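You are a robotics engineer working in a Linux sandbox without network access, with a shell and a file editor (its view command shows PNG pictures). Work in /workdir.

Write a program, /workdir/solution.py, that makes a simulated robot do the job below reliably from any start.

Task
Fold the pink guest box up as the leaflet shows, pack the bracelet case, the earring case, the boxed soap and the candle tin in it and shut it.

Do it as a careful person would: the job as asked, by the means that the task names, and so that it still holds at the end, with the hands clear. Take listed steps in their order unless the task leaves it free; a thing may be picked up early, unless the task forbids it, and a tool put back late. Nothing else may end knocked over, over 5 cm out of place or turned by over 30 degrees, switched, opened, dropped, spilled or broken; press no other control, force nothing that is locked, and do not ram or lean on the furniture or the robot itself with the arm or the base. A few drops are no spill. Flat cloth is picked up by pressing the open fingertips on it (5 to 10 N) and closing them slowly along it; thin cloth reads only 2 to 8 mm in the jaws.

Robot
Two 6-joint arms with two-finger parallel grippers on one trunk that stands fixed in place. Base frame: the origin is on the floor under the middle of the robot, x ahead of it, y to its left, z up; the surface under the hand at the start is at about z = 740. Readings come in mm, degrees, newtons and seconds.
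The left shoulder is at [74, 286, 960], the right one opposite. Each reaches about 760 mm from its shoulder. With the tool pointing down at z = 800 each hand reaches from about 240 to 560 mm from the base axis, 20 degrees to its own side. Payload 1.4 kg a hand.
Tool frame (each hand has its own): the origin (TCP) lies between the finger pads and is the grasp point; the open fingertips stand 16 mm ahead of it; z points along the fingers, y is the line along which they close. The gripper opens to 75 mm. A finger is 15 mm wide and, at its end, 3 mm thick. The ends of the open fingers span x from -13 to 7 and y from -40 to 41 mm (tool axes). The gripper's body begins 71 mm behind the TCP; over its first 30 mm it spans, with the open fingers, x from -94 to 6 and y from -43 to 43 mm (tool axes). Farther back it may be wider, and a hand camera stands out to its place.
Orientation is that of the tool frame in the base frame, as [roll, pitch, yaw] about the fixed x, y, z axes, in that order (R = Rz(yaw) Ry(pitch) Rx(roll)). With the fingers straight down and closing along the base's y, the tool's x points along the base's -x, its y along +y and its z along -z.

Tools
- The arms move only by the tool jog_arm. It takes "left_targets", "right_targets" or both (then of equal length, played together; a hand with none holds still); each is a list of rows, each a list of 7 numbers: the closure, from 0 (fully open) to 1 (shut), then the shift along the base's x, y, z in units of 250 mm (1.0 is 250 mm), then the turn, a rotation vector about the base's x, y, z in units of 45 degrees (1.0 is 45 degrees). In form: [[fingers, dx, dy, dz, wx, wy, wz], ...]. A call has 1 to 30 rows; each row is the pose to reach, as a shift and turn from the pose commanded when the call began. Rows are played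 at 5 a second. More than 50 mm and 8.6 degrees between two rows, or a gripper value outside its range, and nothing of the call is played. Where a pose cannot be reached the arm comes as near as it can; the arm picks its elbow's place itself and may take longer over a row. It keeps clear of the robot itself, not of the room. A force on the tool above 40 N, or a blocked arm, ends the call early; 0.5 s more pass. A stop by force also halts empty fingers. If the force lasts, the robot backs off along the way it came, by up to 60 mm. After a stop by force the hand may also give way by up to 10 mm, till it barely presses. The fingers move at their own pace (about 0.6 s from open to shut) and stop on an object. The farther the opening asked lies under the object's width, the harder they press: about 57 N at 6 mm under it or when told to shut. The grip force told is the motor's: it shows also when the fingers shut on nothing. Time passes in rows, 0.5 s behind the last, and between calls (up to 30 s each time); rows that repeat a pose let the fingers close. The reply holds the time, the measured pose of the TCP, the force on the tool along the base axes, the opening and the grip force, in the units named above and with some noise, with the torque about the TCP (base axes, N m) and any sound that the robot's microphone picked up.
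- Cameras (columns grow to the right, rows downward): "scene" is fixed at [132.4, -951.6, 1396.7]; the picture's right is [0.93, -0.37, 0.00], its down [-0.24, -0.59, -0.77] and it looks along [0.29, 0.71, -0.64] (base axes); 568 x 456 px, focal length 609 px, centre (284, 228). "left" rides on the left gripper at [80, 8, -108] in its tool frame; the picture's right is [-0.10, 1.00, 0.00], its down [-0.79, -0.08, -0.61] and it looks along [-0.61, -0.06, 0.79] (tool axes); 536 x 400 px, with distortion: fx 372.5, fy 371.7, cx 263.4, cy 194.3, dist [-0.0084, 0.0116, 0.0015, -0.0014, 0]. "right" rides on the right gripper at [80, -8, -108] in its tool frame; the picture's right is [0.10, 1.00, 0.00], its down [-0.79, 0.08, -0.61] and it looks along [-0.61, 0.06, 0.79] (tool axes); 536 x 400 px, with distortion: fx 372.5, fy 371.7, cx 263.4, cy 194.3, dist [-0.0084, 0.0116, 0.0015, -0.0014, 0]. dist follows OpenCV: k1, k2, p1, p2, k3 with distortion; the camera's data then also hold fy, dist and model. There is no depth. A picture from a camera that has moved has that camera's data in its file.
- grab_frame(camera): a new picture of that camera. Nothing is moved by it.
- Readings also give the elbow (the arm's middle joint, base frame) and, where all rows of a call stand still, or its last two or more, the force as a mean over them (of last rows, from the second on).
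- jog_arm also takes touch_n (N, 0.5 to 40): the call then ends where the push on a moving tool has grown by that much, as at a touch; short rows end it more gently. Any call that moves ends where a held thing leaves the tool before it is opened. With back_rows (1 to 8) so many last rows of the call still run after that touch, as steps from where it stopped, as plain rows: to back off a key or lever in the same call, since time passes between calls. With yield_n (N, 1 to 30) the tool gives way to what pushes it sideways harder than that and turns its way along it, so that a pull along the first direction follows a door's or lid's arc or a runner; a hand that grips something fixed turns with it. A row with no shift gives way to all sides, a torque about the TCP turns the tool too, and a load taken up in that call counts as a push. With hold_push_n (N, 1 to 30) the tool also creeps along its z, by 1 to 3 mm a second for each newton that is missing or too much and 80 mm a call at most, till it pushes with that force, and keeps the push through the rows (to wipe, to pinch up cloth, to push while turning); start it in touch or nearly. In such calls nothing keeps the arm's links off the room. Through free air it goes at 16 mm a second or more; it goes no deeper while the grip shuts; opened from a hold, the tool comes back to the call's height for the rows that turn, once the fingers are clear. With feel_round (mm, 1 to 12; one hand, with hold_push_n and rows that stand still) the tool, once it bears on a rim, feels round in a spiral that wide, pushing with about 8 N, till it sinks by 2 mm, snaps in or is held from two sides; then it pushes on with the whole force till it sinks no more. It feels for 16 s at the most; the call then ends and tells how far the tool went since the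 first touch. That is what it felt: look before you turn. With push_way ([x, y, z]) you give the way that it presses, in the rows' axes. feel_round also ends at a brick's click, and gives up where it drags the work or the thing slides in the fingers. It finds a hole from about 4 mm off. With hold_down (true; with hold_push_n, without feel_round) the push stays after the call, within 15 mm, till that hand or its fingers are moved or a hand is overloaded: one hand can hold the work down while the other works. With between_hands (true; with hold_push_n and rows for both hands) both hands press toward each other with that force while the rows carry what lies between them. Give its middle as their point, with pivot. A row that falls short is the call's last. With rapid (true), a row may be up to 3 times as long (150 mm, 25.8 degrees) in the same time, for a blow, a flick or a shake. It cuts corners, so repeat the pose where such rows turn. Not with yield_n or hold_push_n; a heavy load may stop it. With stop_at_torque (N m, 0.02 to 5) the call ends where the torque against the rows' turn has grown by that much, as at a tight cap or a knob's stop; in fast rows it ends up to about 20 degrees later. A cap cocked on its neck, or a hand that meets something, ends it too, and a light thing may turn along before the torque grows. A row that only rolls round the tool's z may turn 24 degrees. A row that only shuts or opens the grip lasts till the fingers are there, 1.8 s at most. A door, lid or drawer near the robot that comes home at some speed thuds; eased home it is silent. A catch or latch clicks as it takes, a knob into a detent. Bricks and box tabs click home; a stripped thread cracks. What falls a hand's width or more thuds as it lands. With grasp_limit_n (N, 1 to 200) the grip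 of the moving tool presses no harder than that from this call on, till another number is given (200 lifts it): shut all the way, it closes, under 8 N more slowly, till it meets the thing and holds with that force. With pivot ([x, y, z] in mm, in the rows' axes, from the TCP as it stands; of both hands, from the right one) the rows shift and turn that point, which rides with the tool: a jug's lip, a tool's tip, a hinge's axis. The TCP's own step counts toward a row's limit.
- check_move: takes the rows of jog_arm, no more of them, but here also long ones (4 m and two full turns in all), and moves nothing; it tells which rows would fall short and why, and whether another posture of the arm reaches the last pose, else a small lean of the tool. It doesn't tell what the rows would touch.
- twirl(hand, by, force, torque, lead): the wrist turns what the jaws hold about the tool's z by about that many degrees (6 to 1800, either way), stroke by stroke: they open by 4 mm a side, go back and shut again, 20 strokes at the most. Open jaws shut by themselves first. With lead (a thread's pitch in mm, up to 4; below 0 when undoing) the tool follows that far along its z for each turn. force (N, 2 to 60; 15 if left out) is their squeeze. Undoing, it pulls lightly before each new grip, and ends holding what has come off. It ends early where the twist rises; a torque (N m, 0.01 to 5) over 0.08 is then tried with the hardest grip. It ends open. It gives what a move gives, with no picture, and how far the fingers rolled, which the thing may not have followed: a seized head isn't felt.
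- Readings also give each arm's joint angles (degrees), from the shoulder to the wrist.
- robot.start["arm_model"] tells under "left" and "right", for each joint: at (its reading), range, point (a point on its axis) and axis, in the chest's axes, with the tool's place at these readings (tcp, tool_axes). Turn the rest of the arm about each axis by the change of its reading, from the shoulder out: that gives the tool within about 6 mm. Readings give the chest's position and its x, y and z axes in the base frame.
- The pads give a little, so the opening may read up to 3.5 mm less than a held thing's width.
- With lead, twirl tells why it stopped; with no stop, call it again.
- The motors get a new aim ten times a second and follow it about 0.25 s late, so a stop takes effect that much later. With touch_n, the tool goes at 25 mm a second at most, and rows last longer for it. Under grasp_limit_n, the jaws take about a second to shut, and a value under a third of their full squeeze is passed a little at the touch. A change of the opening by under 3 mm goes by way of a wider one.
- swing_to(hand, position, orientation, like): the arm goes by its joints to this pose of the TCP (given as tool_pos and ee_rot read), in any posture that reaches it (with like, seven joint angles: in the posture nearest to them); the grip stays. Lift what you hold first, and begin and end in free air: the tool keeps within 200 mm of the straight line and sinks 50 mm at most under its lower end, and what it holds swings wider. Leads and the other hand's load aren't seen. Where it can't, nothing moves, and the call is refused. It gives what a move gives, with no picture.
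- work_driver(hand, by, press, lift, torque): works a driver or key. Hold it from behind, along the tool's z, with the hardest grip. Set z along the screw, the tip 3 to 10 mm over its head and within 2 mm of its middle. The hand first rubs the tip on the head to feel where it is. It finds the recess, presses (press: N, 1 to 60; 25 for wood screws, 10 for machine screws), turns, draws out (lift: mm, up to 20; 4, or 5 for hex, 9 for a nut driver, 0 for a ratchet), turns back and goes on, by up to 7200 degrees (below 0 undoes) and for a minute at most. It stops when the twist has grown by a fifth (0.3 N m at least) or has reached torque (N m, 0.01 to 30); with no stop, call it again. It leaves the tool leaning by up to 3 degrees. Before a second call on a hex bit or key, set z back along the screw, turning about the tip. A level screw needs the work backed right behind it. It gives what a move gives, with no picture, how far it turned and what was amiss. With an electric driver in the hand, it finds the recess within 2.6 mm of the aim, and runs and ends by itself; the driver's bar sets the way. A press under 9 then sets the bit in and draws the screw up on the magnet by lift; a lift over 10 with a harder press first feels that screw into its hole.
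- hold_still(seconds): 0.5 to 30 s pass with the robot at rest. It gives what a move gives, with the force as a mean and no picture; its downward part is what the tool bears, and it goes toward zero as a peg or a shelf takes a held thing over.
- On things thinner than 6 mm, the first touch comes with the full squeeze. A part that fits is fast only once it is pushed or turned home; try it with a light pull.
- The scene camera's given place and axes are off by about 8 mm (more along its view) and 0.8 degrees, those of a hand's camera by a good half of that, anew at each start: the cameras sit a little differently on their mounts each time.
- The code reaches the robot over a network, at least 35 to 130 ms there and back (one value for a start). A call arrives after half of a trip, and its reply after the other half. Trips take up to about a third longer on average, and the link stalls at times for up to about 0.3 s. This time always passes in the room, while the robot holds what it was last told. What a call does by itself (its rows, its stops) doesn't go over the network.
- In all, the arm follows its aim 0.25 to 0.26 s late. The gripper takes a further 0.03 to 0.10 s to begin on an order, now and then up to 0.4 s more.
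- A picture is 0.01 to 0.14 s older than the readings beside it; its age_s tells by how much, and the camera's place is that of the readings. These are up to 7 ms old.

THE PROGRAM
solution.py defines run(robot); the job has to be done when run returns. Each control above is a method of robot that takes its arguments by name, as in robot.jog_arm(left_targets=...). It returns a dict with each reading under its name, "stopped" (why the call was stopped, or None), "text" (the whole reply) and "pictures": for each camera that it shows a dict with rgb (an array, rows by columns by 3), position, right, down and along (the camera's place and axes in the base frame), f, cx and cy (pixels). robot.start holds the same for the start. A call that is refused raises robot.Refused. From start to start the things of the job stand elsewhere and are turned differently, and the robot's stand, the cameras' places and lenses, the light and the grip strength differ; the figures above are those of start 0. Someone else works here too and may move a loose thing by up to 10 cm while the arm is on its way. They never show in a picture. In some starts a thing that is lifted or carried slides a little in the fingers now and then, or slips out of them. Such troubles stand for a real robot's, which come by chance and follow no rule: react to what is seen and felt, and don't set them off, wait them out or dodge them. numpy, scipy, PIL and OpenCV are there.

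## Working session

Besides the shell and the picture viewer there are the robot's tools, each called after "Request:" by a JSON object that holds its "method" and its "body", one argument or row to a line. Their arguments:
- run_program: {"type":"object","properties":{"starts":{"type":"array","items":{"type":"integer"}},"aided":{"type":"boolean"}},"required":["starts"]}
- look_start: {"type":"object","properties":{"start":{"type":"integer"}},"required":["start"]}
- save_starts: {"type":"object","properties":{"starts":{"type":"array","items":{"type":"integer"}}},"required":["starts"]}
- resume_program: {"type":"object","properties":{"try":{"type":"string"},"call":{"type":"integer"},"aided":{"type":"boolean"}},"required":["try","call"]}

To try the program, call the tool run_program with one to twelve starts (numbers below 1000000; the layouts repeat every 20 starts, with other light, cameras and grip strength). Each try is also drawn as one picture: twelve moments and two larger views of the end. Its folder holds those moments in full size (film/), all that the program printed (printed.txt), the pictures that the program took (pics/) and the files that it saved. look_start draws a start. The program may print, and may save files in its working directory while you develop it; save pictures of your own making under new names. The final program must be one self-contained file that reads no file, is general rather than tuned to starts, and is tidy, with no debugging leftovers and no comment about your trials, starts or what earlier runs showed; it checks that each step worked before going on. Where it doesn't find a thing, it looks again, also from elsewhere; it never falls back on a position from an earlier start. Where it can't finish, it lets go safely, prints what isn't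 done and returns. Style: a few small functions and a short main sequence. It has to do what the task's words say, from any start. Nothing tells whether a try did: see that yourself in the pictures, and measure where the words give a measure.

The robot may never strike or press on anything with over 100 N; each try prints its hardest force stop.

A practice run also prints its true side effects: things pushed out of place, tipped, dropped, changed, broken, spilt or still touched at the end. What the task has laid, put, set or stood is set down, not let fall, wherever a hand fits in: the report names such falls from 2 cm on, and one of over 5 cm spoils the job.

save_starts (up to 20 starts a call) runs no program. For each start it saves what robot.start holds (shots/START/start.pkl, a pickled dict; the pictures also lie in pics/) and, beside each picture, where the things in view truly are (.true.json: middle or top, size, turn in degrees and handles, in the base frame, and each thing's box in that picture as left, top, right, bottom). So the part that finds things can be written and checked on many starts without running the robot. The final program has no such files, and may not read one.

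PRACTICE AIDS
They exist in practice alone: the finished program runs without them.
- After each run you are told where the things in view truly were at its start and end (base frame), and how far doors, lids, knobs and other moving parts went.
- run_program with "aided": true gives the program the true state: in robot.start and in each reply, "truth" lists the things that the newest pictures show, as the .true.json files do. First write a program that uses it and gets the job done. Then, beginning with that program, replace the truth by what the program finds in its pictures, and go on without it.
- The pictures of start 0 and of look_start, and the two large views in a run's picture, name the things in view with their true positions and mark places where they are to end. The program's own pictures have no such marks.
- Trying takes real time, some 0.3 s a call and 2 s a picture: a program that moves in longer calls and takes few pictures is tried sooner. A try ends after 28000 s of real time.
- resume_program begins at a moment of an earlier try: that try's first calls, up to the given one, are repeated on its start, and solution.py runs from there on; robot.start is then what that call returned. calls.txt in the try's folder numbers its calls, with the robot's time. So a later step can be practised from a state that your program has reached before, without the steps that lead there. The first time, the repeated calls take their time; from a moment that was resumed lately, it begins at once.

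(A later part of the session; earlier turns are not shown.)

View /workdir/runs/046_start100/film.png

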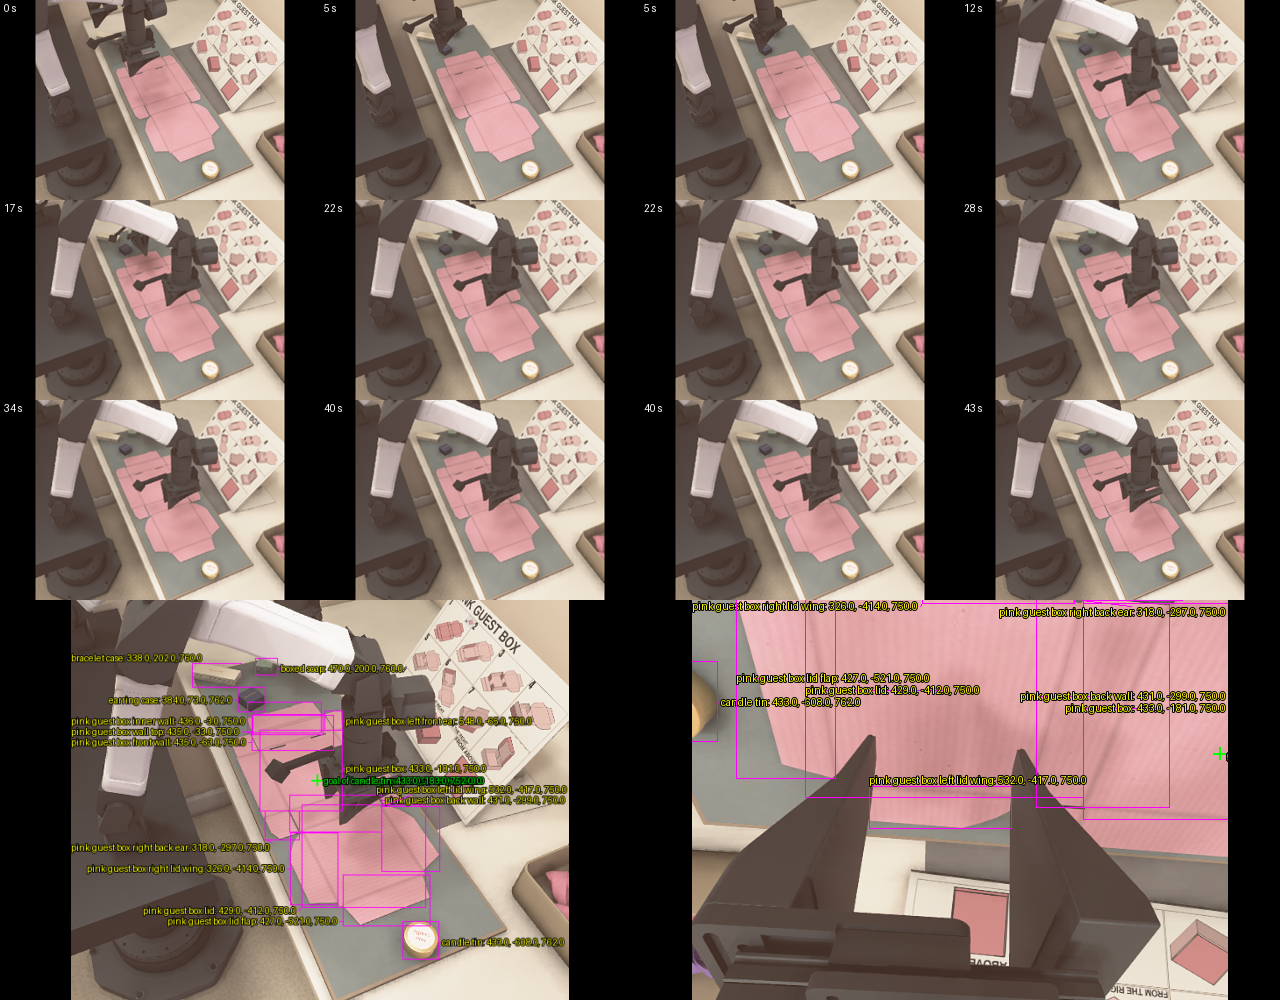

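```bash
cd /workdir; for s in 119 108; do echo "#### $s"; grep -v 'offset\|home\|seat' runs/046_start$s/log.txt | cut -c1-170 | tail -n +5 | head -n 95; done
```

```text
#### 119
   camera [-0.3  0.4 -1.  -0.  -0.2 -0.1] 157 99 0.33
right 12 [-10.82   0.7   -0.39   0.    -0.34  -0.27   0.01  -0.71  -0.06  -1.61  -0.66   0.7    7.81   1.96  -4.18   0.36  -0.09  -0.03   0.     0.05   0.03   0.47   0.65
KEPT get_ready 59 74.0 cpu 17
    confirm boxed so [-104.  270.    9.] 0.70 0.61 err [1.3 1.5 1. ] 1 tilt 6/0
    confirm candle t [  13. -432.   10.] 0.68 0.64 err [0.4 0.  0.3] 0 tilt 1/0
    confirm bracelet [131. 375.  10.] 0.65 0.58 err [1.  0.8 1.6] 1 tilt 0/0
    confirm earring  [145. 205.   8.] 0.59 0.49 err [ 3.2  1.8 -1.7] 1 tilt 2/0
KEPT find_items 91 140.2 cpu 56
96 held [0. 0.] 0   | r [-93. -67.   6.] off [13. -1.  8.] w 28
101 see [-0.  0.] -0.2 q0.75 err [-0.5  0.4] -0.2 Sn=-0/0
106 held [-1.  0.] 0   | r [-87. -66.  -1.] off [20. -0.  0.] w 0
111 see [-2. -0.] -0.4 q0.74 err [-0.7 -0.5] -0.4 Sn=1/0
116 held [-5. -1.] -1  Sn=12 | r [-93. -66.  -1.] off [15. -0.  0.] w 0
121 see [-5.  1.] -0.5 q0.62 err [0.1 1.5] 0.5 Sn=12/11
126 held [-5. -1.] -1   | r [-98. -64.   5.] off [12.  0.  7.] w 26
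131 see [-6.  1.] -0.6 q0.60 err [-0.9  1.6] 0.4 Sn=12/11
136 held [-6. -1.] -1   | r [-99. -65.   5.] off [13. -1.  6.] w 22
141 see [-7. -0.] -0.9 q0.62 err [-0.6  0.7] 0.1 Sn=12/11
146 top [-2. -2.] 1  Sn=148 Efn=-28 Ebn=-28 | r [-11. -67.  22.] off [ 7. -1.  4.] w 75
153 see [-2. -3.] 0.9 q0.75 err [ 0.  -1.2] -0.1 Sn=90/90 Efn=-34/-36 Ebn=-33/-34
bring [496.3 -85.8] [-79.9  80.2  -0. ]
in the way boxed soap
    fit boxed so [-105.  269.    9.] 0.71 1.22 err [0.4 0.7 1.1] 0 tilt 1/0
158 at [-2. -2.] 1  Sn=90 Efn=-36 Ebn=-34 | l [-105.  268.    7.] off [1. 2. 2.] w 75
159 shut [-2. -2.] 1   | l [-106.  268.    6.] off [0. 2. 1.] w 64
    fit boxed so [-101.  379.   60.] 0.64 0.82 err [ 0.3  2.1 -1.1] 1 tilt 3/0
166 down [-2. -2.] 1   | l [-101.  383.    6.] off [-5.  0. -0.] w 64
    fit boxed so [-102.  382.    8.] 0.70 1.22 err [-0.2  1.8  0.1] -0 tilt 3/0
176 see [-87.  79.] 0.6 q0.79 err [ 0.5 -0.4] -0.4 Sn=89/90
181 held [-86.  79.] 1  Sf=3 | r [-9. 11.  3.] off [-29.  -2.   4.] w 25
186 see [-85.  80.] 0.7 q0.81 err [1. 1.] -0.3 Sf=5/3
191 held [-83.  79.] 1  Sf=9 | r [-7. 11.  1.] off [-29.  -4.   3.] w 20
196 see [-83.  80.] 0.9 q0.69 err [-0.4  0.8] -0.1 Sf=11/9
   ! 200 ['stopped in row 3 (right hand): the arm was blocked (hand on something outside); the commanded pose is now the measured one']
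208 see [-91.  79.] 0.2 q0.80 err [-0.9 -0.4] 0.2 Sf=21/20
213 top [-100.   76.] -5  Sf=143 Eff=-16 Ebf=-16 | r [-85.  -4.  13.] off [-4. -8. -6.] w 75
220 see [-100.   76.] -5.4 q0.91 err [-0.4  0.3] -0.4 Sf=85/84 Eff=-10/-11 Ebf=-12/-11
KEPT fold_sides 220 421.1 cpu 100
bring [397.5  -6.9] [18.5  0.8  0. ]
227 see [-82.  79.] -5.5 q0.78 err [-0.3  0.2] -0.5 Sf=85/84 Sn=88/90
231 see [-82.  80.] -5.4 q0.88 err [-0.1  0.6] -0.4 Sf=85/84 Sn=90/90 Ebf=-11/-11 Ebn=-34/-33
237 top [-82.  79.] -5  Sf=91 Eff=-11 Ebf=157 | r [-17.  27.  36.] off [-1.  3.  2.] w 2
243 see [-83.  78.] -5.3 q0.78 err [-0.6 -0.5] -0.3 Sf=85/85 Ebf=91/90
246 top [-82.  78.] -5  Sn=88 Sf=85 Ebn=157 Ebf=90 | r [-156.   38.   35.] off [2. 2. 1.] w 2
252 see [-84.  79.] -5.2 q0.82 err [-1.5  0.8] -0.2 Sn=90/90 Ebn=91/90
KEPT fold_back_ears 254 517.2 cpu 121
259 held [-83.  77.] -5  Sn=90 T=10 I=3 | l [-77. 230.   3.] off [ -1. -17.   5.] w 15
264 see [-82.  78.] -5.1 q0.59 err [1.5 1.2] -0.1 I=14/12
269 held [-83.  75.] -5  T=40 I=19 | l [-76. 238.  16.] off [-1. -7. 18.] w 51
275 see [-83.  76.] -5.2 q0.66 err [-0.2  1.6] -0.2 I=24/22
279 see [-83.  75.] -5.1 q0.76 err [0.4 1.2] -0.1 Sf=87/85 Sn=91/90 Eff=-10/-11 Efn=-35/-35
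285 top [-83.  75.] -5  Sf=89 Eff=139 Ebn=90 T=17 I=5 | l [-20. 125.  31.] off [-2. -1. -3.] w 2
291 see [-83.  75.] -5.3 q0.69 err [0.  0.2] -0.3 Sf=86/85 Eff=80/80
294 top [-83.  75.] -5  Efn=139 Eff=80 | l [-138.  139.   34.] off [-0.  3.  0.] w 2
300 see [-82.  75.] -5.3 q0.79 err [0.6 0.1] -0.3 Sn=90/90 Efn=80/80
KEPT fold_front_ears 302 631.6 cpu 147
306 see [-83.  77.] -5.4 q0.72 err [-0.   1.7] -0.4 I=25/22
311 rolled [-83.  75.] -5  Efn=90 Eff=90 F=90 T=98 I=44 | l [-90. 155.  24.] off [ 0. -4. 10.] w 30
313 shut [-83.  75.] -5  T=67 I=113 | l [-90. 165.   3.] off [-0. -0. -8.] w 8
314 down [-83.  75.] -5  T=80 I=101 | l [-90. 166.  -3.] off [ 0.  0. -5.] w 9
   ! 317 ['heard: click, click']
317 shut [-84.  76.] -5 1 T=82 I=98 | l [-91. 166.   3.] off [-1.  0. -8.] w 8
318 down [-84.  76.] -5   | l [-91. 166.  -3.] off [-1.  0. -5.] w 9
328 see [-84.  77.] -5.1 q0.82 err [-0.1  1.1] -0.1 F=88/90
KEPT fold_front 328 697.7 cpu 154
333 held [-84.  76.] -5  Wf=8 | r [ -33. -174.    3.] off [-22.   2.   4.] w 24
338 see [-84.  77.] -5.2 q0.90 err [-0.3  0.9] -0.2 Wf=7/8
343 held [-84.  76.] -5  T=89 Wf=21 | r [ -40. -172.   -3.] off [-28.   3.  -2.] w 0
348 see [-83.  76.] -5.1 q0.87 err [1.2 0.7] -0.1 Wf=23/21
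353 top [-84.  75.] -6  Wf=166 | r [ -95. -171.    6.] off [-2. -2. -6.] w 75
360 see [-84.  77.] -5.5 q0.84 err [0.8 2.4] 0.5 Wf=99/97
bring [413.7  -5.6] [ 9.6 -0.   0. ]
367 see [-76.  76.] -5.6 q0.70 err [-0.2 -0.7] -0.6 Sf=90/89 Sn=91/90
372 held [-79.  75.] -7 13 I=90 Wf=97 | r [-177. -163.   -4.] off [17. -5. -3.] w 1
377 see [-75.  77.] -6.5 q0.88 err [2.4 1.8] -0.5 Wn=1/1
382 held [-79.  74.] -7 13  | r [-180. -162.   -1.] off [16. -6.  0.] w 15
387 see [-76.  76.] -7.1 q0.89 err [1.4 2.2] -0.1 Wn=2/1
392 held [-80.  74.] -8 13  | r [-181. -155.   -4.] off [19. -0. -3.] w 5
397 see [-78.  77.] -7.2 q0.80 err [-0.4  3.2] -0.2 Wn=2/1
402 held [-81.  74.] -8 13  | r [-188. -154.   -4.] off [15. -0. -2.] w 13
407 see [-78.  76.] -7.7 q0.80 err [1.2 2.5] 0.3 Wn=1/1
412 held [-83.  74.] -9 13  | r [-189. -152.   -9.] off [15.  2. -8.] w 0
417 see [-82.  77.] -8.1 q0.81 err [-0.8  2.6] -0.1 Wn=2/1
422 held [-86.  73.] -9 13  | r [-199. -151.   -6.] off [11.  2. -5.] w 13
427 see [-84.  75.] -8.3 q0.78 err [0.2 1.8] -0.3 Wn=2/1
432 held [-100.   73.] -11 16  | r [-204. -149.  -13.] off [  9.   5. -11.] w 0
437 see [-102.   75.] -7.9 q0.88 err [0.6 1.4] 0.1 Wn=2/1
room right 7.46
442 held [-136.   82.] -3 24  | r [-212. -129.  -16.] off [ 15.   6. -15.] w 0
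447 see [-170.   85.] 2.5 q0.16 err [-14.8   1. ] 0.5 Wn=-26/1
449 see [-170.   85.] 2.8 q0.16 err [-15.4   1.1] 0.8 Wn=-24/1
   ! 450 ["right hand out of reach, approached as far as the arm can: row 2 (row 2: the arm would meet the robot's body; short by 4.0 mm and 3.0 degrees)"]
453 see [-169.   86.] 3.2 q0.19 err [-14.    2.5] 1.2 Wn=-41/1
RETRY Failed('the box does not look as expected') ['attempt', 'fold_wings_and_flap', 'fold_up', 'flick', 'see']
453 retry [-155.   84.] 2 13  
#### 108
right 12 [28.36  0.43 -0.87 -0.3  -0.45  1.21 -0.02  0.4   0.28  2.87  1.78  4.44 -6.42  0.21  1.92 -0.43  0.07  0.1   0.    0.02  0.    0.56  0.75  0.  ] [1.8 0.8 0.9 0.
KEPT get_ready 59 69.8 cpu 17
    confirm boxed so [104. 424.   9.] 0.72 0.55 err [-0.1 -0.8  1.6] 1 tilt 16/13
    confirm bracelet [-11. 388.   8.] 0.68 0.66 err [-0.5 -0.5 -0.1] 0 tilt 2/0
    confirm candle t [ 152. -359.    9.] 0.63 0.64 err [-0.5 -2.2 -0.7] 0 tilt 1/0
    confirm earring  [-125.  244.   11.] 0.59 0.56 err [-0.5  0.2  1.1] -0 tilt 4/0
KEPT find_items 91 136.5 cpu 55
96 held [ 2. -0.] 0  Sf=9 | r [ 83. -67.  -1.] off [-24.  -1.   1.] w 16
101 see [ 2. -1.] -0.2 q0.82 err [-0.1 -1.2] -0.5 Sf=8/9
106 held [ 4. -0.] 0  Sf=16 | r [ 82. -65.  -2.] off [-25.   2.  -0.] w 14
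111 see [ 4. -1.] -0.3 q0.85 err [-0.2 -1.3] -0.6 Sf=16/16
116 top [-0. -2.] -2  Sf=147 Eff=-28 Ebf=-28 | r [  4. -80.  15.] off [-9. -4. -3.] w 75
123 see [ 0. -2.] -2.5 q0.85 err [1. 0.] 0.2 Sf=90/89 Eff=-30/-29 Ebf=-27/-27
bring [341.4 -73.3] [36.6 -0.5  0. ]
130 see [38. -3.] -2.5 q0.80 err [ 0.3 -0.5] 0.2 Sf=90/89
136 held [36. -2.] -2  Sn=5 Sf=89 | l [-44.  66.   3.] off [21. -1.  4.] w 8
141 see [35. -3.] -2.2 q0.82 err [-1.  -0.6] -0.4 Sn=6/5
146 held [37. -3.] -2  Sn=16 | l [-54.  65.   3.] off [14. -2.  4.] w 9
151 see [37. -4.] -2.1 q0.73 err [-0.4 -1. ] -0.3 Sn=17/15
156 top [37. -3.] -2  Sn=147 Efn=-26 Ebn=-26 | r [ 26. -70.  21.] off [ 2. -0.  2.] w 75
163 see [37. -4.] -1.5 q0.89 err [-0.7 -0.9] 0.3 Sn=90/90 Efn=-34/-35 Ebn=-34/-35
KEPT fold_sides 163 309.4 cpu 81
167 see [38. -4.] -1.5 q0.89 err [-0.  -0.7] 0.2 Sf=89/89 Sn=91/90 Ebf=-27/-27 Ebn=-36/-35
173 top [38. -4.] -2  Sn=90 Efn=-35 Ebf=157 | r [107. -52.  33.] off [-1.  3. -1.] w 2
179 see [38. -5.] -1.6 q0.79 err [-0.3 -1. ] 0.1 Sf=90/90 Ebf=91/90
182 top [38. -4.] -2  Ebn=157 | r [-34. -49.  34.] off [1. 2. 0.] w 2
188 see [37. -5.] -1.6 q0.86 err [-1.2 -0.5] 0.2 Sn=90/90 Ebn=91/90
KEPT fold_back_ears 190 383.0 cpu 96
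195 held [38. -4.] -2  T=4 I=2 | l [ 34. 153.   7.] off [  1. -11.   8.] w 25
200 see [37. -4.] -1.7 q0.63 err [-1.1 -0.4] 0.1 I=9/7
205 held [38. -6.] -2  T=18 I=22 | l [ 33. 162.  14.] off [-1. -3. 16.] w 53
211 see [38. -5.] -1.6 q0.72 err [-0.3  0.2] 0.2 I=13/12
216 held [38. -8.] -2  I=31 | l [ 34. 160.  14.] off [-0. -2. 16.] w 51
222 see [36. -7.] -1.8 q0.78 err [-0.6  0.5] -0.0 I=20/18
226 see [37. -8.] -1.8 q0.91 err [-0.2 -0. ] -0.0 Sf=89/88 Sn=90/90 Eff=-29/-29 Efn=-34/-35
232 top [37. -7.] -2  Eff=139 Ebn=90 Ebf=90 T=6 | l [97. 46. 34.] off [-1. -0. -0.] w 2
238 see [38. -8.] -1.7 q0.87 err [ 1.2 -0.1] 0.1 Sf=91/90 Eff=79/80
241 top [37. -7.] -2  Efn=139 Eff=80 | l [-19.  50.  36.] off [2. 0. 2.] w 2
247 see [35. -7.] -1.7 q0.85 err [-1.7 -0.6] 0.0 Sn=90/90 Efn=79/80
KEPT fold_front_ears 249 517.1 cpu 127
253 see [37. -5.] -1.6 q0.75 err [0.5 1. ] 0.2 I=22/18
258 rolled [37. -7.] -2  Sn=87 Efn=89 Eff=89 F=88 T=64 I=82 | l [26. 72. 23.] off [ 1. -5.  9.] w 32
   ! 259 ['stopped in row 4 (left hand): the force on the tool passed its limit at 40 N (the readings are from after the stop); the commanded pose is now the measured one
RETRY HeldUp('stopped in row 4 (left hand): the force on the tool passed its limit at 40 N (the readings are from after the stop); the commanded pose is now the measured 
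259 retry [37. -6.] -2  T=58 I=100 
   ! 262 ['stopped in row 10 (left hand): the held thing left the tool; the commanded pose is now the measured one']
RETRY HeldUp('stopped in row 10 (left hand): the held thing left the tool; the commanded pose is now the measured one') ['attempt', 'free', 'move', 'play', 'heed']
262 retry [35.  8.] -1 5 Sn=89 F=84 T=36 I=98 B=-2 
272 see [ 37. -71.] -0.6 q0.32 err [ -1.  -56.3] 0.1 I=48/87
274 see [ 38. -70.] -0.5 q0.44 err [  0.7 -55.1] 0.2 I=49/87
276 see [ 38. -72.] -0.6 q0.45 err [ -0.1 -57.1] 0.1 I=47/87
282 rolled [ 40. -21.] -2  Efn=103 Eff=103 F=91 T=31 I=56 B=0 | l [26. 87. 42.] off [ 2. 76. 27.] w 24
284 shut [ 40. -22.] -2  Efn=98 Eff=98 | l [25. 73. 36.] off [ 1. 57. 25.] w 0
285 down [ 40. -22.] -2  Efn=95 Eff=95 T=39 | l [23. 90. 13.] off [-1. 74. 11.] w 0
288 shut [ 40. -23.] -2 3 T=34 B=3 | l [24. 82. 25.] off [ 0. 66. 14.] w 0
289 down [ 40. -23.] -2  T=38 B=0 | l [22. 90. 11.] off [-1. 73.  9.] w 0
292 shut [ 40. -24.] -2 3 T=34 B=3 | l [23. 82. 23.] off [-1. 66. 12.] w 0
293 down [ 40. -25.] -2  T=37 B=0 | l [22. 89. 10.] off [-2. 72.  8.] w 0
RETRY NoRoom('the left arm does not reach') ['attempt', 'fold_front', 'press', 'move', 'trace']
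298 retry [  26. -145.] -5  Efn=86 Eff=86 F=52 T=31 
FAILED locking the front wall NoRoom('the left arm does not reach') ['attempt', 'free', 'move', 'trace']
298 end [  26. -145.] -5   
KEPT failed 298 633.9 cpu 142
```

```bash
cd /workdir; f(){ grep -v 'offset\|home\|seat' runs/046_start$1/log.txt | cut -c1-150; }; echo 105; f 105 | sed -n '/KEPT fold_back_ears/,$p' | head -42;  echo 110; f 110 | grep -v ' held \| see .*q0.[6-9]' | sed -n '/KEPT fold_front_ears/,$p' | head -70
```

```text
105
KEPT fold_back_ears 205 426.9 cpu 101
   ! 209 ['stopped in row 3 (left hand): the force on the tool passed its limit at 40 N (the readings are from after the stop); the commanded pose is 
217 see [-92.  61.] -2.4 q0.66 err [-0.2 -0.5] 0.2 I=6/5
   ! 221 ['stopped in row 3 (left hand): the force on the tool passed its limit at 42 N (the readings are from after the stop); the commanded pose is 
229 see [-91.  59.] -3.0 q0.67 err [-0.1  0.3] -0.3 I=12/11
   ! 233 ['stopped in row 3 (left hand): the force on the tool passed its limit at 42 N (the readings are from after the stop); the commanded pose is 
241 see [-92.  58.] -3.8 q0.75 err [ 0.6 -0.5] -0.1 I=15/14
245 see [-92.  57.] -3.5 q0.67 err [ 0.3 -0.7] 0.1 Sf=88/87 Sn=91/90 Eff=-20/-20 Efn=-33/-34
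251 top [-92.  58.] -4  Sf=90 Eff=139 Ebn=90 T=10 I=4 | l [-29. 110.  31.] off [-0.  0. -3.] w 2
257 see [-88.  58.] -3.1 q0.47 err [4.8 0.3] 0.5 Sf=90/87 Eff=80/80
259 see [-88.  58.] -3.2 q0.59 err [4.4 0.4] 0.5 Sf=90/87 Eff=80/80
262 top [-92.  58.] -4  Efn=138 Eff=80 | l [-145.  116.   34.] off [-1. -2. -0.] w 3
268 see [-91.  58.] -3.4 q0.78 err [ 1.7 -0.1] 0.3 Sn=81/89 Efn=3/79
271 top [-92.  58.] -4  Sn=85 Efn=136 | l [-144.  121.   36.] off [4. 3. 2.] w 0
277 see [-90.  58.] -3.6 q0.60 err [ 2.  -0.3] 0.0 Sn=82/83 Efn=80/80
KEPT fold_front_ears 279 591.1 cpu 142
283 see [-91.  59.] -3.6 q0.81 err [1.2 1.2] 0.1 I=16/14
289 held [-92.  59.] -4  Sn=83 Sf=92 Efn=80 Eff=90 | r [-79. 207.  -0.] off [ -6. -18.   1.] w 0
294 see [-91.  59.] -4.1 q0.68 err [1.8 0.2] -0.5 I=16/14
299 held [-92.  59.] -4   | r [-76. 211.   8.] off [ -5. -14.   9.] w 18
304 see [-90.  58.] -4.0 q0.65 err [ 2.3 -0.9] -0.4 I=15/14
309 held [-91.  59.] -4   | r [-75. 204.   0.] off [ -4. -20.   2.] w 0
314 see [-90.  58.] -4.0 q0.68 err [1.4 0.5] -0.3 I=16/14
320 rolled [-91.  57.] -4  Sn=87 Efn=93 Eff=93 F=90 T=64 I=77 | l [-98. 140.  33.] off [ 1. -0. 19.] w 24
322 shut [-91.  57.] -4  Sn=88 Efn=90 Eff=90 T=68 I=112 | l [-100.  147.    4.] off [-1.  1. -7.] w 8
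323 down [-91.  57.] -4   | l [-100.  147.   -4.] off [-1.  1. -6.] w 9
326 shut [-92.  59.] -4 1 T=72 I=108 | l [-101.  148.    4.] off [-2.  2. -7.] w 9
327 down [-92.  59.] -4   | l [-101.  149.   -4.] off [-2.  3. -6.] w 9
330 shut [-93.  59.] -4 2 T=74 I=106 B=2 | l [-101.  148.    5.] off [-3.  2. -6.] w 8
331 down [-93.  59.] -4  B=0 | l [-102.  149.   -4.] off [-3.  3. -6.] w 9
342 see [-93.  62.] -2.8 q0.69 err [-0.1  5.3] 0.8 F=56/51
RETRY Failed('the front wall did not lock') ['attempt', 'fold_front']
342 retry [-93.  57.] -4  Sn=90 Efn=87 T=41 I=65 
351 see [-94.  62.] -3.5 q0.61 err [-0.5  5.4] 0.2 I=90/106
356 rolled [-93.  57.] -4  Efn=83 Eff=83 F=9 T=61 I=85 | l [-103.  173.   19.] off [ 1. 27.  4.] w 32
358 shut [-93.  56.] -4  Sn=88 Efn=89 Eff=85 F=14 T=66 I=111 | l [-104.  150.    9.] off [-0. -1. -2.] w 0
359 down [-93.  57.] -4  Efn=84 Eff=80 F=-0 T=69 I=115 | l [-104.  153.   -1.] off [-0.  2. -3.] w 0
362 shut [-93.  57.] -4  Sn=80 Efn=88 F=13 T=66 I=111 | l [-104.  149.   15.] off [-1. -2.  4.] w 0
363 down [-93.  57.] -4  Efn=80 F=-0 T=68 I=115 | l [-105.  154.   -1.] off [-1.  3. -3.] w 0
366 shut [-93.  57.] -4  Sn=73 Efn=82 F=12 T=66 I=111 | l [-104.  150.   14.] off [-1. -1.  3.] w 0
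367 down [-93.  57.] -4  Efn=80 F=-0 T=68 I=116 | l [-104.  155.   -1.] off [-0.  4. -3.] w 0
378 see [-101.  111.] -2.6 q0.14 err [-6.7 54. ] 1.1 F=95/9
110
KEPT fold_front_ears 325 730.9 cpu 162
334 rolled [-52.  -6.] 13  Efn=90 Eff=90 F=90 T=98 I=49 | l [-83.  67.  23.] off [ 2. -4.  8.] w 28
336 shut [-52.  -6.] 13  T=71 I=109 | l [-85.  77.   5.] off [ 2. -1. -6.] w 8
   ! 337 ['heard: click, click']
337 down [-52.  -6.] 13  T=81 I=99 | l [-85.  76.  -3.] off [ 2. -2. -5.] w 9
KEPT fold_front 347 786.5 cpu 169
   ! 361 ['stopped in row 3 (right hand): the arm was blocked (hand on something outside); the commanded pose is now the measured one']
374 top [-53.  -6.] 12  Wf=168 | r [  10. -245.    6.] off [-1. -2. -6.] w 75
415 top [-53.  -6.] 13  Wn=163 | r [ -11. -249.   10.] off [ 3. -1. -2.] w 75
in the way candle tin
    fit candle t [  61. -403.    7.] 0.83 1.12 err [ 2.   1.1 -2.8] -0 tilt 1/0
429 at [-53.  -6.] 13  Wn=95 | r [  61. -403.    6.] off [ 2. -1.  4.] w 75
430 shut [-53.  -6.] 13   | r [  61. -403.    4.] off [ 1. -1.  1.] w 52
    fit candle t [ -79. -500.   59.] 0.79 0.85 err [ 3.5 -0.6 -1.9] 0 tilt 1/0
435 down [-53.  -6.] 13   | r [ -83. -497.   -5.] off [ 0.  3. -2.] w 52
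    fit candle t [ -83. -497.   -3.] 0.83 1.12 err [ 2.9  0.3 -3.5] 0 tilt 0/0
462 top [-52.  -8.] 13  P=123 | r [   4. -263.   30.] off [-1.  5. -2.] w 75
KEPT fold_wings_and_flap 469 1059.7 cpu 205
474 up [-52.  -8.] 13  L=2 Wn=90 P=72 | r [-115. -103.  152.] off [ 1. -3. -2.] w 3
476 rest [-52.  -8.] 13  L=-1 | r [ -93. -211.  122.] off [-1.  0. -1.] w 30
KEPT raise_lid 481 1097.0 cpu 211
room None -inf
    fit bracelet [183. 342.   4.] 0.76 1.17 err [-1.3  1.8  0.5] -0 tilt 10/14
488 at [-52.  -8.] 13  B=29 | l [184. 340.   3.] off [-0.  3.  4.] w 75
489 shut [-52.  -8.] 13   | l [191. 341.   8.] off [6. 3. 9.] w 40
    fit bracelet [-74. 468.  52.] 0.31 0.71 err [-0.6  9.4  0.6] -11 tilt 6/16
495 down [-52.  -8.] 13   | l [-82. 455.   6.] off [5. 0. 3.] w 40
    fit bracelet [-80. 458.   1.] 0.65 1.22 err [-0.9  0.4  1.9] -1 tilt 3/0
    fit bracelet [-78. 460.   1.] 0.70 0.90 err [0.6 1.8 1.7] -0 tilt 7/0
504 at [-52.  -8.] 13   | l [-79. 460.  -2.] off [ 2. -1.  2.] w 64
505 shut [-52.  -8.] 13   | l [-80. 460.  -3.] off [ 1. -2.  1.] w 38
    fit bracelet [-56.  -5.  82.] 0.52 0.81 err [ 2.4  2.3 -0.5] 1 tilt 4/0
510 down [-52.  -8.] 13   | l [-56.  -7.  10.] off [ 1.  3. -1.] w 38
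    fit bracelet [-57.  -6.  13.] 0.71 0.90 err [0.2 1.1 1.9] 1 tilt 5/0
    fit earring  [-83. 340.   9.] 0.74 1.23 err [ 0.4  0.4 -1.3] 0 tilt 1/0
520 at [-52.  -8.] 13   | l [-81. 341.   6.] off [0. 1. 2.] w 70
521 shut [-52.  -8.] 13   | l [-81. 341.   5.] off [-0.  2.  1.] w 45
    fit earring  [-78. -66. 100.] 0.63 0.75 err [ 1.4  0.  -2.1] -0 tilt 12/0
526 down [-52.  -8.] 13   | l [-82. -61.   9.] off [-1.  5. -2.] w 45
    fit earring  [-83. -62.  12.] 0.65 1.23 err [ 1.5 -1.9 -0.8] 0 tilt 2/0
    fit boxed so [ 41. 248.   8.] 0.72 1.22 err [-0.5 -0.3  0.4] 1 tilt 1/0
536 at [-52.  -8.] 13   | l [ 42. 247.   7.] off [0. 3. 3.] w 75
537 shut [-52.  -8.] 13   | l [ 42. 247.   7.] off [-0.  3.  3.] w 64
    fit boxed so [-67.  39.  74.] 0.50 0.82 err [0.9 0.9 0.2] -1 tilt 11/5
541 down [-52.  -8.] 13   | l [-69.  39.  14.] off [-2.  2.  1.] w 64
    fit boxed so [-68.  39.  11.] 0.61 1.22 err [ 2.  -1.3  0.2] -0 tilt 7/0
    fit candle t [ -84. -498.   -2.] 0.83 1.11 err [ 2.2 -0.7 -3.5] -0 tilt 1/0
550 at [-52.  -8.] 13   | r [ -84. -498.   -2.] off [2. 0. 5.] w 74
551 shut [-52.  -8.] 13   | r [ -87. -495.   -5.] off [-0.  3.  2.] w 52
    fit candle t [-12. -48. 103.] 0.78 0.88 err [-0.7  2.5 -2.5] 0 tilt 1/1
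556 down [-52.  -8.] 13   | r [-17. -60.   5.] off [-5.  0. -3.] w 52
    fit candle t [-17. -57.  10.] 0.78 1.12 err [-1.5  2.8 -3.1] 0 tilt 1/0
KEPT pack_all 559 1228.9 cpu 221
   ! 565 ['right hand out of reach, approached as far as the arm can: row 14 (row 14: joint 4 at its end (1 is at the shoulder); short by 12.0 mm and 
RETRY HeldUp('the right arm could not swing') ['attempt', 'shut_lid', 'fly', 'swing']
566 retry [-52.  -8.] 13  B=23 L=-3 P=70 
575 see [-54. -10.] 12.6 q0.53 err [-2.6 -1.6] 0.1 B=23/23 L=-5/-3
   ! 579 ['right hand out of reach, approached as far as the arm can: row 7 (row 7: joint 4 at its end (1 is at the shoulder); short by 23.0 mm and 5.
RETRY HeldUp('the right arm could not swing') ['attempt', 'shut_lid', 'fly', 'swing']
580 retry [-52.  -8.] 13  B=9 L=-4 P=62 
589 see [-54.  -9.] 12.5 q0.57 err [-2.4 -0.5] -0.0 B=8/7 L=-5/-4
595 up [-52.  -8.] 13  B=2 | r [ -30. -116.  109.] off [-0.  3.  4.] w 0
596 over [-52.  -9.] 13   | r [-52. -32.  89.] off [-2. -3. -4.] w 0
597 guide [-52.  -9.] 13   | l [-65.  55.  73.] off [  6. -11.   8.] w 0
598 tuck [-52.  -9.] 13   | r [-63. -32.  28.] off [-10. -20. -43.] w 0
600 lid [-52.  -9.] 13   | r [-62. -29.  25.] off [ -8. -19. -30.] w 0
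601 shut [-52.  -9.] 13   | l [-74.  67.  41.] off [ -5.  10. -15.] w 0
RETRY Failed('the lid did not stay shut') ['attempt', 'shut_lid']
610 retry [-52.  -8.] 13  L=-2 P=21 
624 up [-52.  -8.] 13   | r [ -27. -112.  109.] off [-0.  3.  5.] w 0
```

```bash
cd /workdir; f(){ grep -v 'offset\|home\|seat' runs/046_start$1/log.txt | cut -c1-120; }; echo 110; f 110 | sed -n '/KEPT find_items/,/KEPT fold_front_ears/p' | grep -v ' see .*q0.[6-9]'| head -50;  echo 102; f 102 | grep -v ' see .*q0.[6-9]\| at \| shut \| down ' | sed -n '/KEPT find_items/,$p' | head -80
```

```text
110
KEPT find_items 91 147.3 cpu 54
96 held [0. 0.] -0   | r [-84. -62.   2.] off [22.  4.  4.] w 15
106 held [-1. -0.] -0  Sn=8 | r [-86. -62.   2.] off [22.  2.  3.] w 14
116 held [3. 0.] -0  Sn=38 | r [-105.  -63.   12.] off [ 3.  1. 13.] w 49
127 top [4. 0.] 1  Sn=146 Efn=-24 Ebn=-24 | r [-11. -62.  19.] off [-1.  3.  1.] w 75
bring [442.   12.4] [-26.   -0.9  -0. ]
146 held [-19.   1.] 1  Sn=88 Efn=-36 Ebn=-36 | l [55. 87. -4.] off [-30.   7.  -3.] w 0
   ! 153 ['stopped in row 5 (left hand): the force on the tool passed its limit at 40 N (the readings are from after the
166 held [-18.   1.] 1   | l [62. 83. -2.] off [-25.   4.  -0.] w 12
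   ! 173 ['stopped in row 5 (left hand): the force on the tool passed its limit at 40 N (the readings are from after the
187 held [-18.   1.] 1  Sf=6 | l [55. 72. -5.] off [-33.   3.  -3.] w 0
   ! 196 ['stopped in row 3 (left hand): the arm was blocked (hand on something outside); the commanded pose is now the 
   ! 208 ['stopped in row 30 (left hand): the arm was blocked (hand on something outside); the commanded pose is now the
RETRY HeldUp('stopped in row 30 (left hand): the arm was blocked (hand on something outside); the commanded pose is now 
208 retry [-24.   1.] 3  Sf=120 Eff=-7 Ebf=-7 
227 top [-52.  -2.] 13  Sf=150 Eff=-38 Ebf=-38 | r [-30. -69.  15.] off [-6. -6. -3.] w 75
KEPT fold_sides 234 491.2 cpu 111
244 top [-52.  -2.] 13  Sf=90 Eff=-34 Ebf=157 | r [ 26. -34.  35.] off [-1. -0.  1.] w 2
253 top [-52.  -2.] 13  Ebn=157 Ebf=91 | r [-110.  -65.   34.] off [2. 1. 0.] w 2
KEPT fold_back_ears 261 579.2 cpu 132
in the way earring case
    fit earring  [-93. 246.   9.] 0.78 1.23 err [ 0.9  0.6 -0.7] -0 tilt 1/0
267 at [-53.  -2.] 13  Ebn=91 | l [-91. 247.   6.] off [ 1. -1.  1.] w 72
268 shut [-53.  -2.] 13   | l [-93. 247.   5.] off [ 0. -1.  0.] w 45
    fit earring  [-78. 338.  61.] 0.70 0.70 err [ 1.9  0.8 -3.1] 1 tilt 1/0
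273 down [-53.  -2.] 13   | l [-80. 340.   4.] off [ 1. -2. -3.] w 45
    fit earring  [-82. 340.   9.] 0.74 1.23 err [ 0.6  0.  -1.3] 0 tilt 1/0
281 held [-53.  -2.] 13  Sf=87 T=28 I=20 | l [-97. 156.  16.] off [ 0. -6. 17.] w 51
292 held [-52.  -6.] 13  T=30 I=32 | l [-94. 151.  15.] off [ 2. -8. 16.] w 49
308 top [-52.  -6.] 13  Sf=91 Eff=139 T=9 I=14 | l [-6. 61. 34.] off [-1.  1. -0.] w 2
317 top [-52.  -6.] 13  Efn=139 Eff=80 | l [-119.   35.   35.] off [ 3. -1.  1.] w 2
KEPT fold_front_ears 325 730.9 cpu 162
102
KEPT find_items 91 138.3 cpu 52
96 held [-1. -0.] 0  Sn=10 | l [-89.  65.  -0.] off [17. -1.  1.] w 5
106 held [0. 0.] 0  Sn=45 | l [-106.   76.   12.] off [ 1.  1. 13.] w 49
112 see [-1. -0.] -0.1 q0.53 err [-0.5 -0.1] 0.6 Sn=20/19
119 top [ 1. -1.] 0  Sn=146 Efn=-25 Ebn=-25 | r [-11. -65.  20.] off [0. 1. 2.] w 75
bring [458.4   7.2] [-42.   -5.1  -0. ]
room None -inf
RETRY NoRoom('the hands have no room') ['attempt', 'fold_sides', 'fold_up', 'flick', 'choose']
133 retry [-42.  -2.] 1  Sn=89 Efn=-37 Ebn=-37 
bring [415.    9.2] [-26.8  -3.3  -0. ]
   ! 157 ['stopped in row 3 (left hand): the arm was blocked (hand on something outside); the commanded pose is now the 
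170 held [-70.  -6.] 1  Sf=17 | l [11. 70. -4.] off [-26.   6.  -3.] w 0
180 top [-70.  -6.] 1  Sf=148 Eff=-29 Ebf=-28 | r [-58. -83.  17.] off [-3. -5. -1.] w 75
KEPT fold_sides 187 369.5 cpu 96
197 top [-71.  -6.] 1  Sf=90 Eff=-40 Ebf=156 | r [ -0. -52.  30.] off [-1.  1. -4.] w 2
206 top [-71.  -6.] 1  Sn=78 Ebn=-35 Ebf=90 | r [-140.  -56.   33.] off [ 1. -1. -1.] w 0
215 top [-71.  -6.] 1   | r [-138.  -58.   34.] off [ 2. -1. -0.] w 0
224 top [-71.  -6.] 1  Sn=89 Ebn=157 | r [-139.  -53.   34.] off [1. 3. 0.] w 3
KEPT fold_back_ears 232 495.0 cpu 122
237 held [-71.  -5.] 1  Sf=86 T=8 I=2 | l [-79. 142.  -2.] off [  3. -22.  -1.] w 0
247 held [-72.  -8.] 1  T=37 I=20 | l [-83. 156.  16.] off [-1. -7. 17.] w 51
263 top [-72.  -8.] 1  Sf=91 Eff=140 Ebn=90 T=14 I=6 | l [-13.  50.  35.] off [1. 1. 1.] w 2
272 top [-72.  -7.] 1  Efn=139 Eff=80 | l [-131.   47.   35.] off [2. 0. 1.] w 2
KEPT fold_front_ears 280 620.0 cpu 149
289 rolled [-72.  -7.] 1  Efn=90 Eff=90 F=88 T=97 I=47 | l [-88.  73.  25.] off [ 1. -3. 10.] w 29
   ! 292 ['heard: click, click']
KEPT fold_front 302 675.8 cpu 156
307 held [-72.  -7.] 1  T=89 I=90 Wf=4 | r [   4. -251.    3.] off [-22.  -2.   4.] w 14
317 held [-72.  -7.] 1  Wf=15 | r [   4. -250.   -2.] off [-25.  -2.  -0.] w 0
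327 top [-72.  -8.] 1  Wf=169 | r [ -58. -253.    7.] off [-5. -0. -5.] w 75
room right 3.35
339 held [-74.  -7.] 0  Wn=10 Wf=99 | r [-141. -231.    4.] off [22.  3.  5.] w 16
room right 1.87
349 held [-72.  -7.] 1  Wn=22 | r [-153. -230.    5.] off [13.  2.  6.] w 20
   ! 353 ["right hand out of reach, approached as far as the arm can: row 2 (row 2: the arm would meet the robot's body;
360 top [-71.  -7.] 2  Wn=160 | r [ -74. -251.   11.] off [ 1. -0. -2.] w 75
372 held [-71.  -8.] 2  Wn=93 P=6 | r [ -60. -319.    4.] off [-0. 18.  5.] w 14
382 held [-70. -10.] 2  P=17 | r [ -60. -320.    4.] off [-0. 19.  6.] w 17
391 top [-70. -10.] 2  P=119 | r [ -61. -273.   31.] off [ 1.  4. -1.] w 75
KEPT fold_wings_and_flap 398 896.3 cpu 189
403 up [-70. -10.] 2  L=2 Wn=90 P=68 | r [-150.  -89.  150.] off [ 1. -3. -4.] w 3
405 rest [-70. -10.] 1  L=-1 | r [-148. -200.  123.] off [-1.  1.  1.] w 30
KEPT raise_lid 410 936.7 cpu 193
    fit bracelet [  7. 320.   8.] 0.70 0.75 err [ 0.6 -0.4  0.3] -0 tilt 5/0
    fit bracelet [-73.  -6.  82.] 0.59 0.61 err [ 1.9  1.1 -1. ] -1 tilt 2/0
    fit bracelet [-74.  -3.  12.] 0.73 0.89 err [1.4 2.3 1.5] -0 tilt 4/0
    fit earring  [-105.  389.    7.] 0.76 1.20 err [0.2 0.3 0. ] 0 tilt 13/12
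    fit earring  [-106.  -58.  101.] 0.62 0.60 err [ 1.5 -0.3  0.9] -0 tilt 12/12
    fit earring  [-109.  -52.   15.] 0.66 1.20 err [2.5 2.  2.2] 0 tilt 2/0
room None -inf
    fit boxed so [236. 237.  -4.] 0.67 1.02 err [-1.4 -1.1 -2.6] -0 tilt 1/0
    fit boxed so [-96. 230.  62.] 0.59 0.69 err [4. 8. 2.] 15 tilt 1/1
    fit boxed so [-104.  235.    9.] 0.67 1.11 err [0.4 1.7 0.6] 2 tilt 1/0
    fit boxed so [-104.  234.    9.] 0.75 1.22 err [1.1 0.6 0.9] 1 tilt 1/0
    fit boxed so [-73.  45.  80.] 0.57 0.75 err [2.4 2.7 0.1] 0 tilt 10/0
    fit boxed so [-77.  39.  12.] 0.55 1.22 err [ 1.9 -1.8  0.5] -0 tilt 4/0
    fit candle t [  37. -521.    5.] 0.81 1.13 err [ 3.4  1.2 -0.5] -0 tilt 11/11
    fit candle t [-41. -55.  99.] 0.77 0.84 err [ 1.6  2.  -2.8] 0 tilt 11/11
    fit candle t [-40. -63.  10.] 0.78 1.12 err [ 0.2  2.5 -2.5] 0 tilt 0/0
KEPT pack_all 490 1069.3 cpu 203
499 up [-70. -10.] 2  B=79 L=5 | r [ -68. -120.  108.] off [0. 1. 4.] w 0
500 over [-70. -10.] 2  B=90 L=61 | r [-74. -41.  86.] off [ -2. -10.  -8.] w 0
501 guide [-70. -10.] 2  P=94 | l [-74.  65.  63.] off [ 1. -2. -2.] w 0
502 tuck [-70.  -6.] 2  L=79 P=110 | r [-73. -26.  64.] off [ -1. -13.  -6.] w 0
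504 lid [-71.  -6.] 2  L=92 P=88 | r [-76. -27.  48.] off [ -3. -15.  -7.] w 0
KEPT shut_lid 514 1131.9 cpu 212
DONE
```

```bash
cd /workdir; ls; ls p w runs | head -100; wc -l p/*.py
```

```text
p
pics
runs
shots
solution.py
start0
w
p:
a_geom.py
b_arm.py
c_see.py
c_see2.py
d_pack.py
e_fold.py
f_main.py

runs:
002_start0
003_start17
003_start6
004_start17
005_start17
006_start17
007_start6
008_start6
009_start6
010_start6
011_start6
012_start6
013_start6
014_start6
015_start6
016_start6
017_start6
018_start6
019_start6
020_start6
021_start6
022_start6
023_start17
024_start17
025_start17
026_start17
027_start17
028_start17
029_start17
030_start17
031_start17
032_start17
033_start17
034_start17
035_start17
036_start17
037_start17
038_start17
039_start17
040_start17
041_start17
042_start17
043_start17
044_start0
044_start11
044_start2
045_start0
045_start11
045_start17
045_start19
045_start2
045_start8
046_start100
046_start102
046_start105
046_start108
046_start110
046_start111
046_start115
046_start119

w:
C.pkl
__pycache__
a.png
b.png
balls.pkl
cal.py
dev.py
dry.py
feas.py
fold.py
geo.py
kin.py
kin0.py
last.sh
lay.py
lib.py
lib0.py
mont.py
p_045
rect.py
show.py
t1.py
t10.py
t11.py
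t12.py
t13.py
t2.py
t20.py
  196 p/a_geom.py
  393 p/b_arm.py
  407 p/c_see.py
  117 p/c_see2.py
  142 p/d_pack.py
  363 p/e_fold.py
  100 p/f_main.py
 1718 total
```

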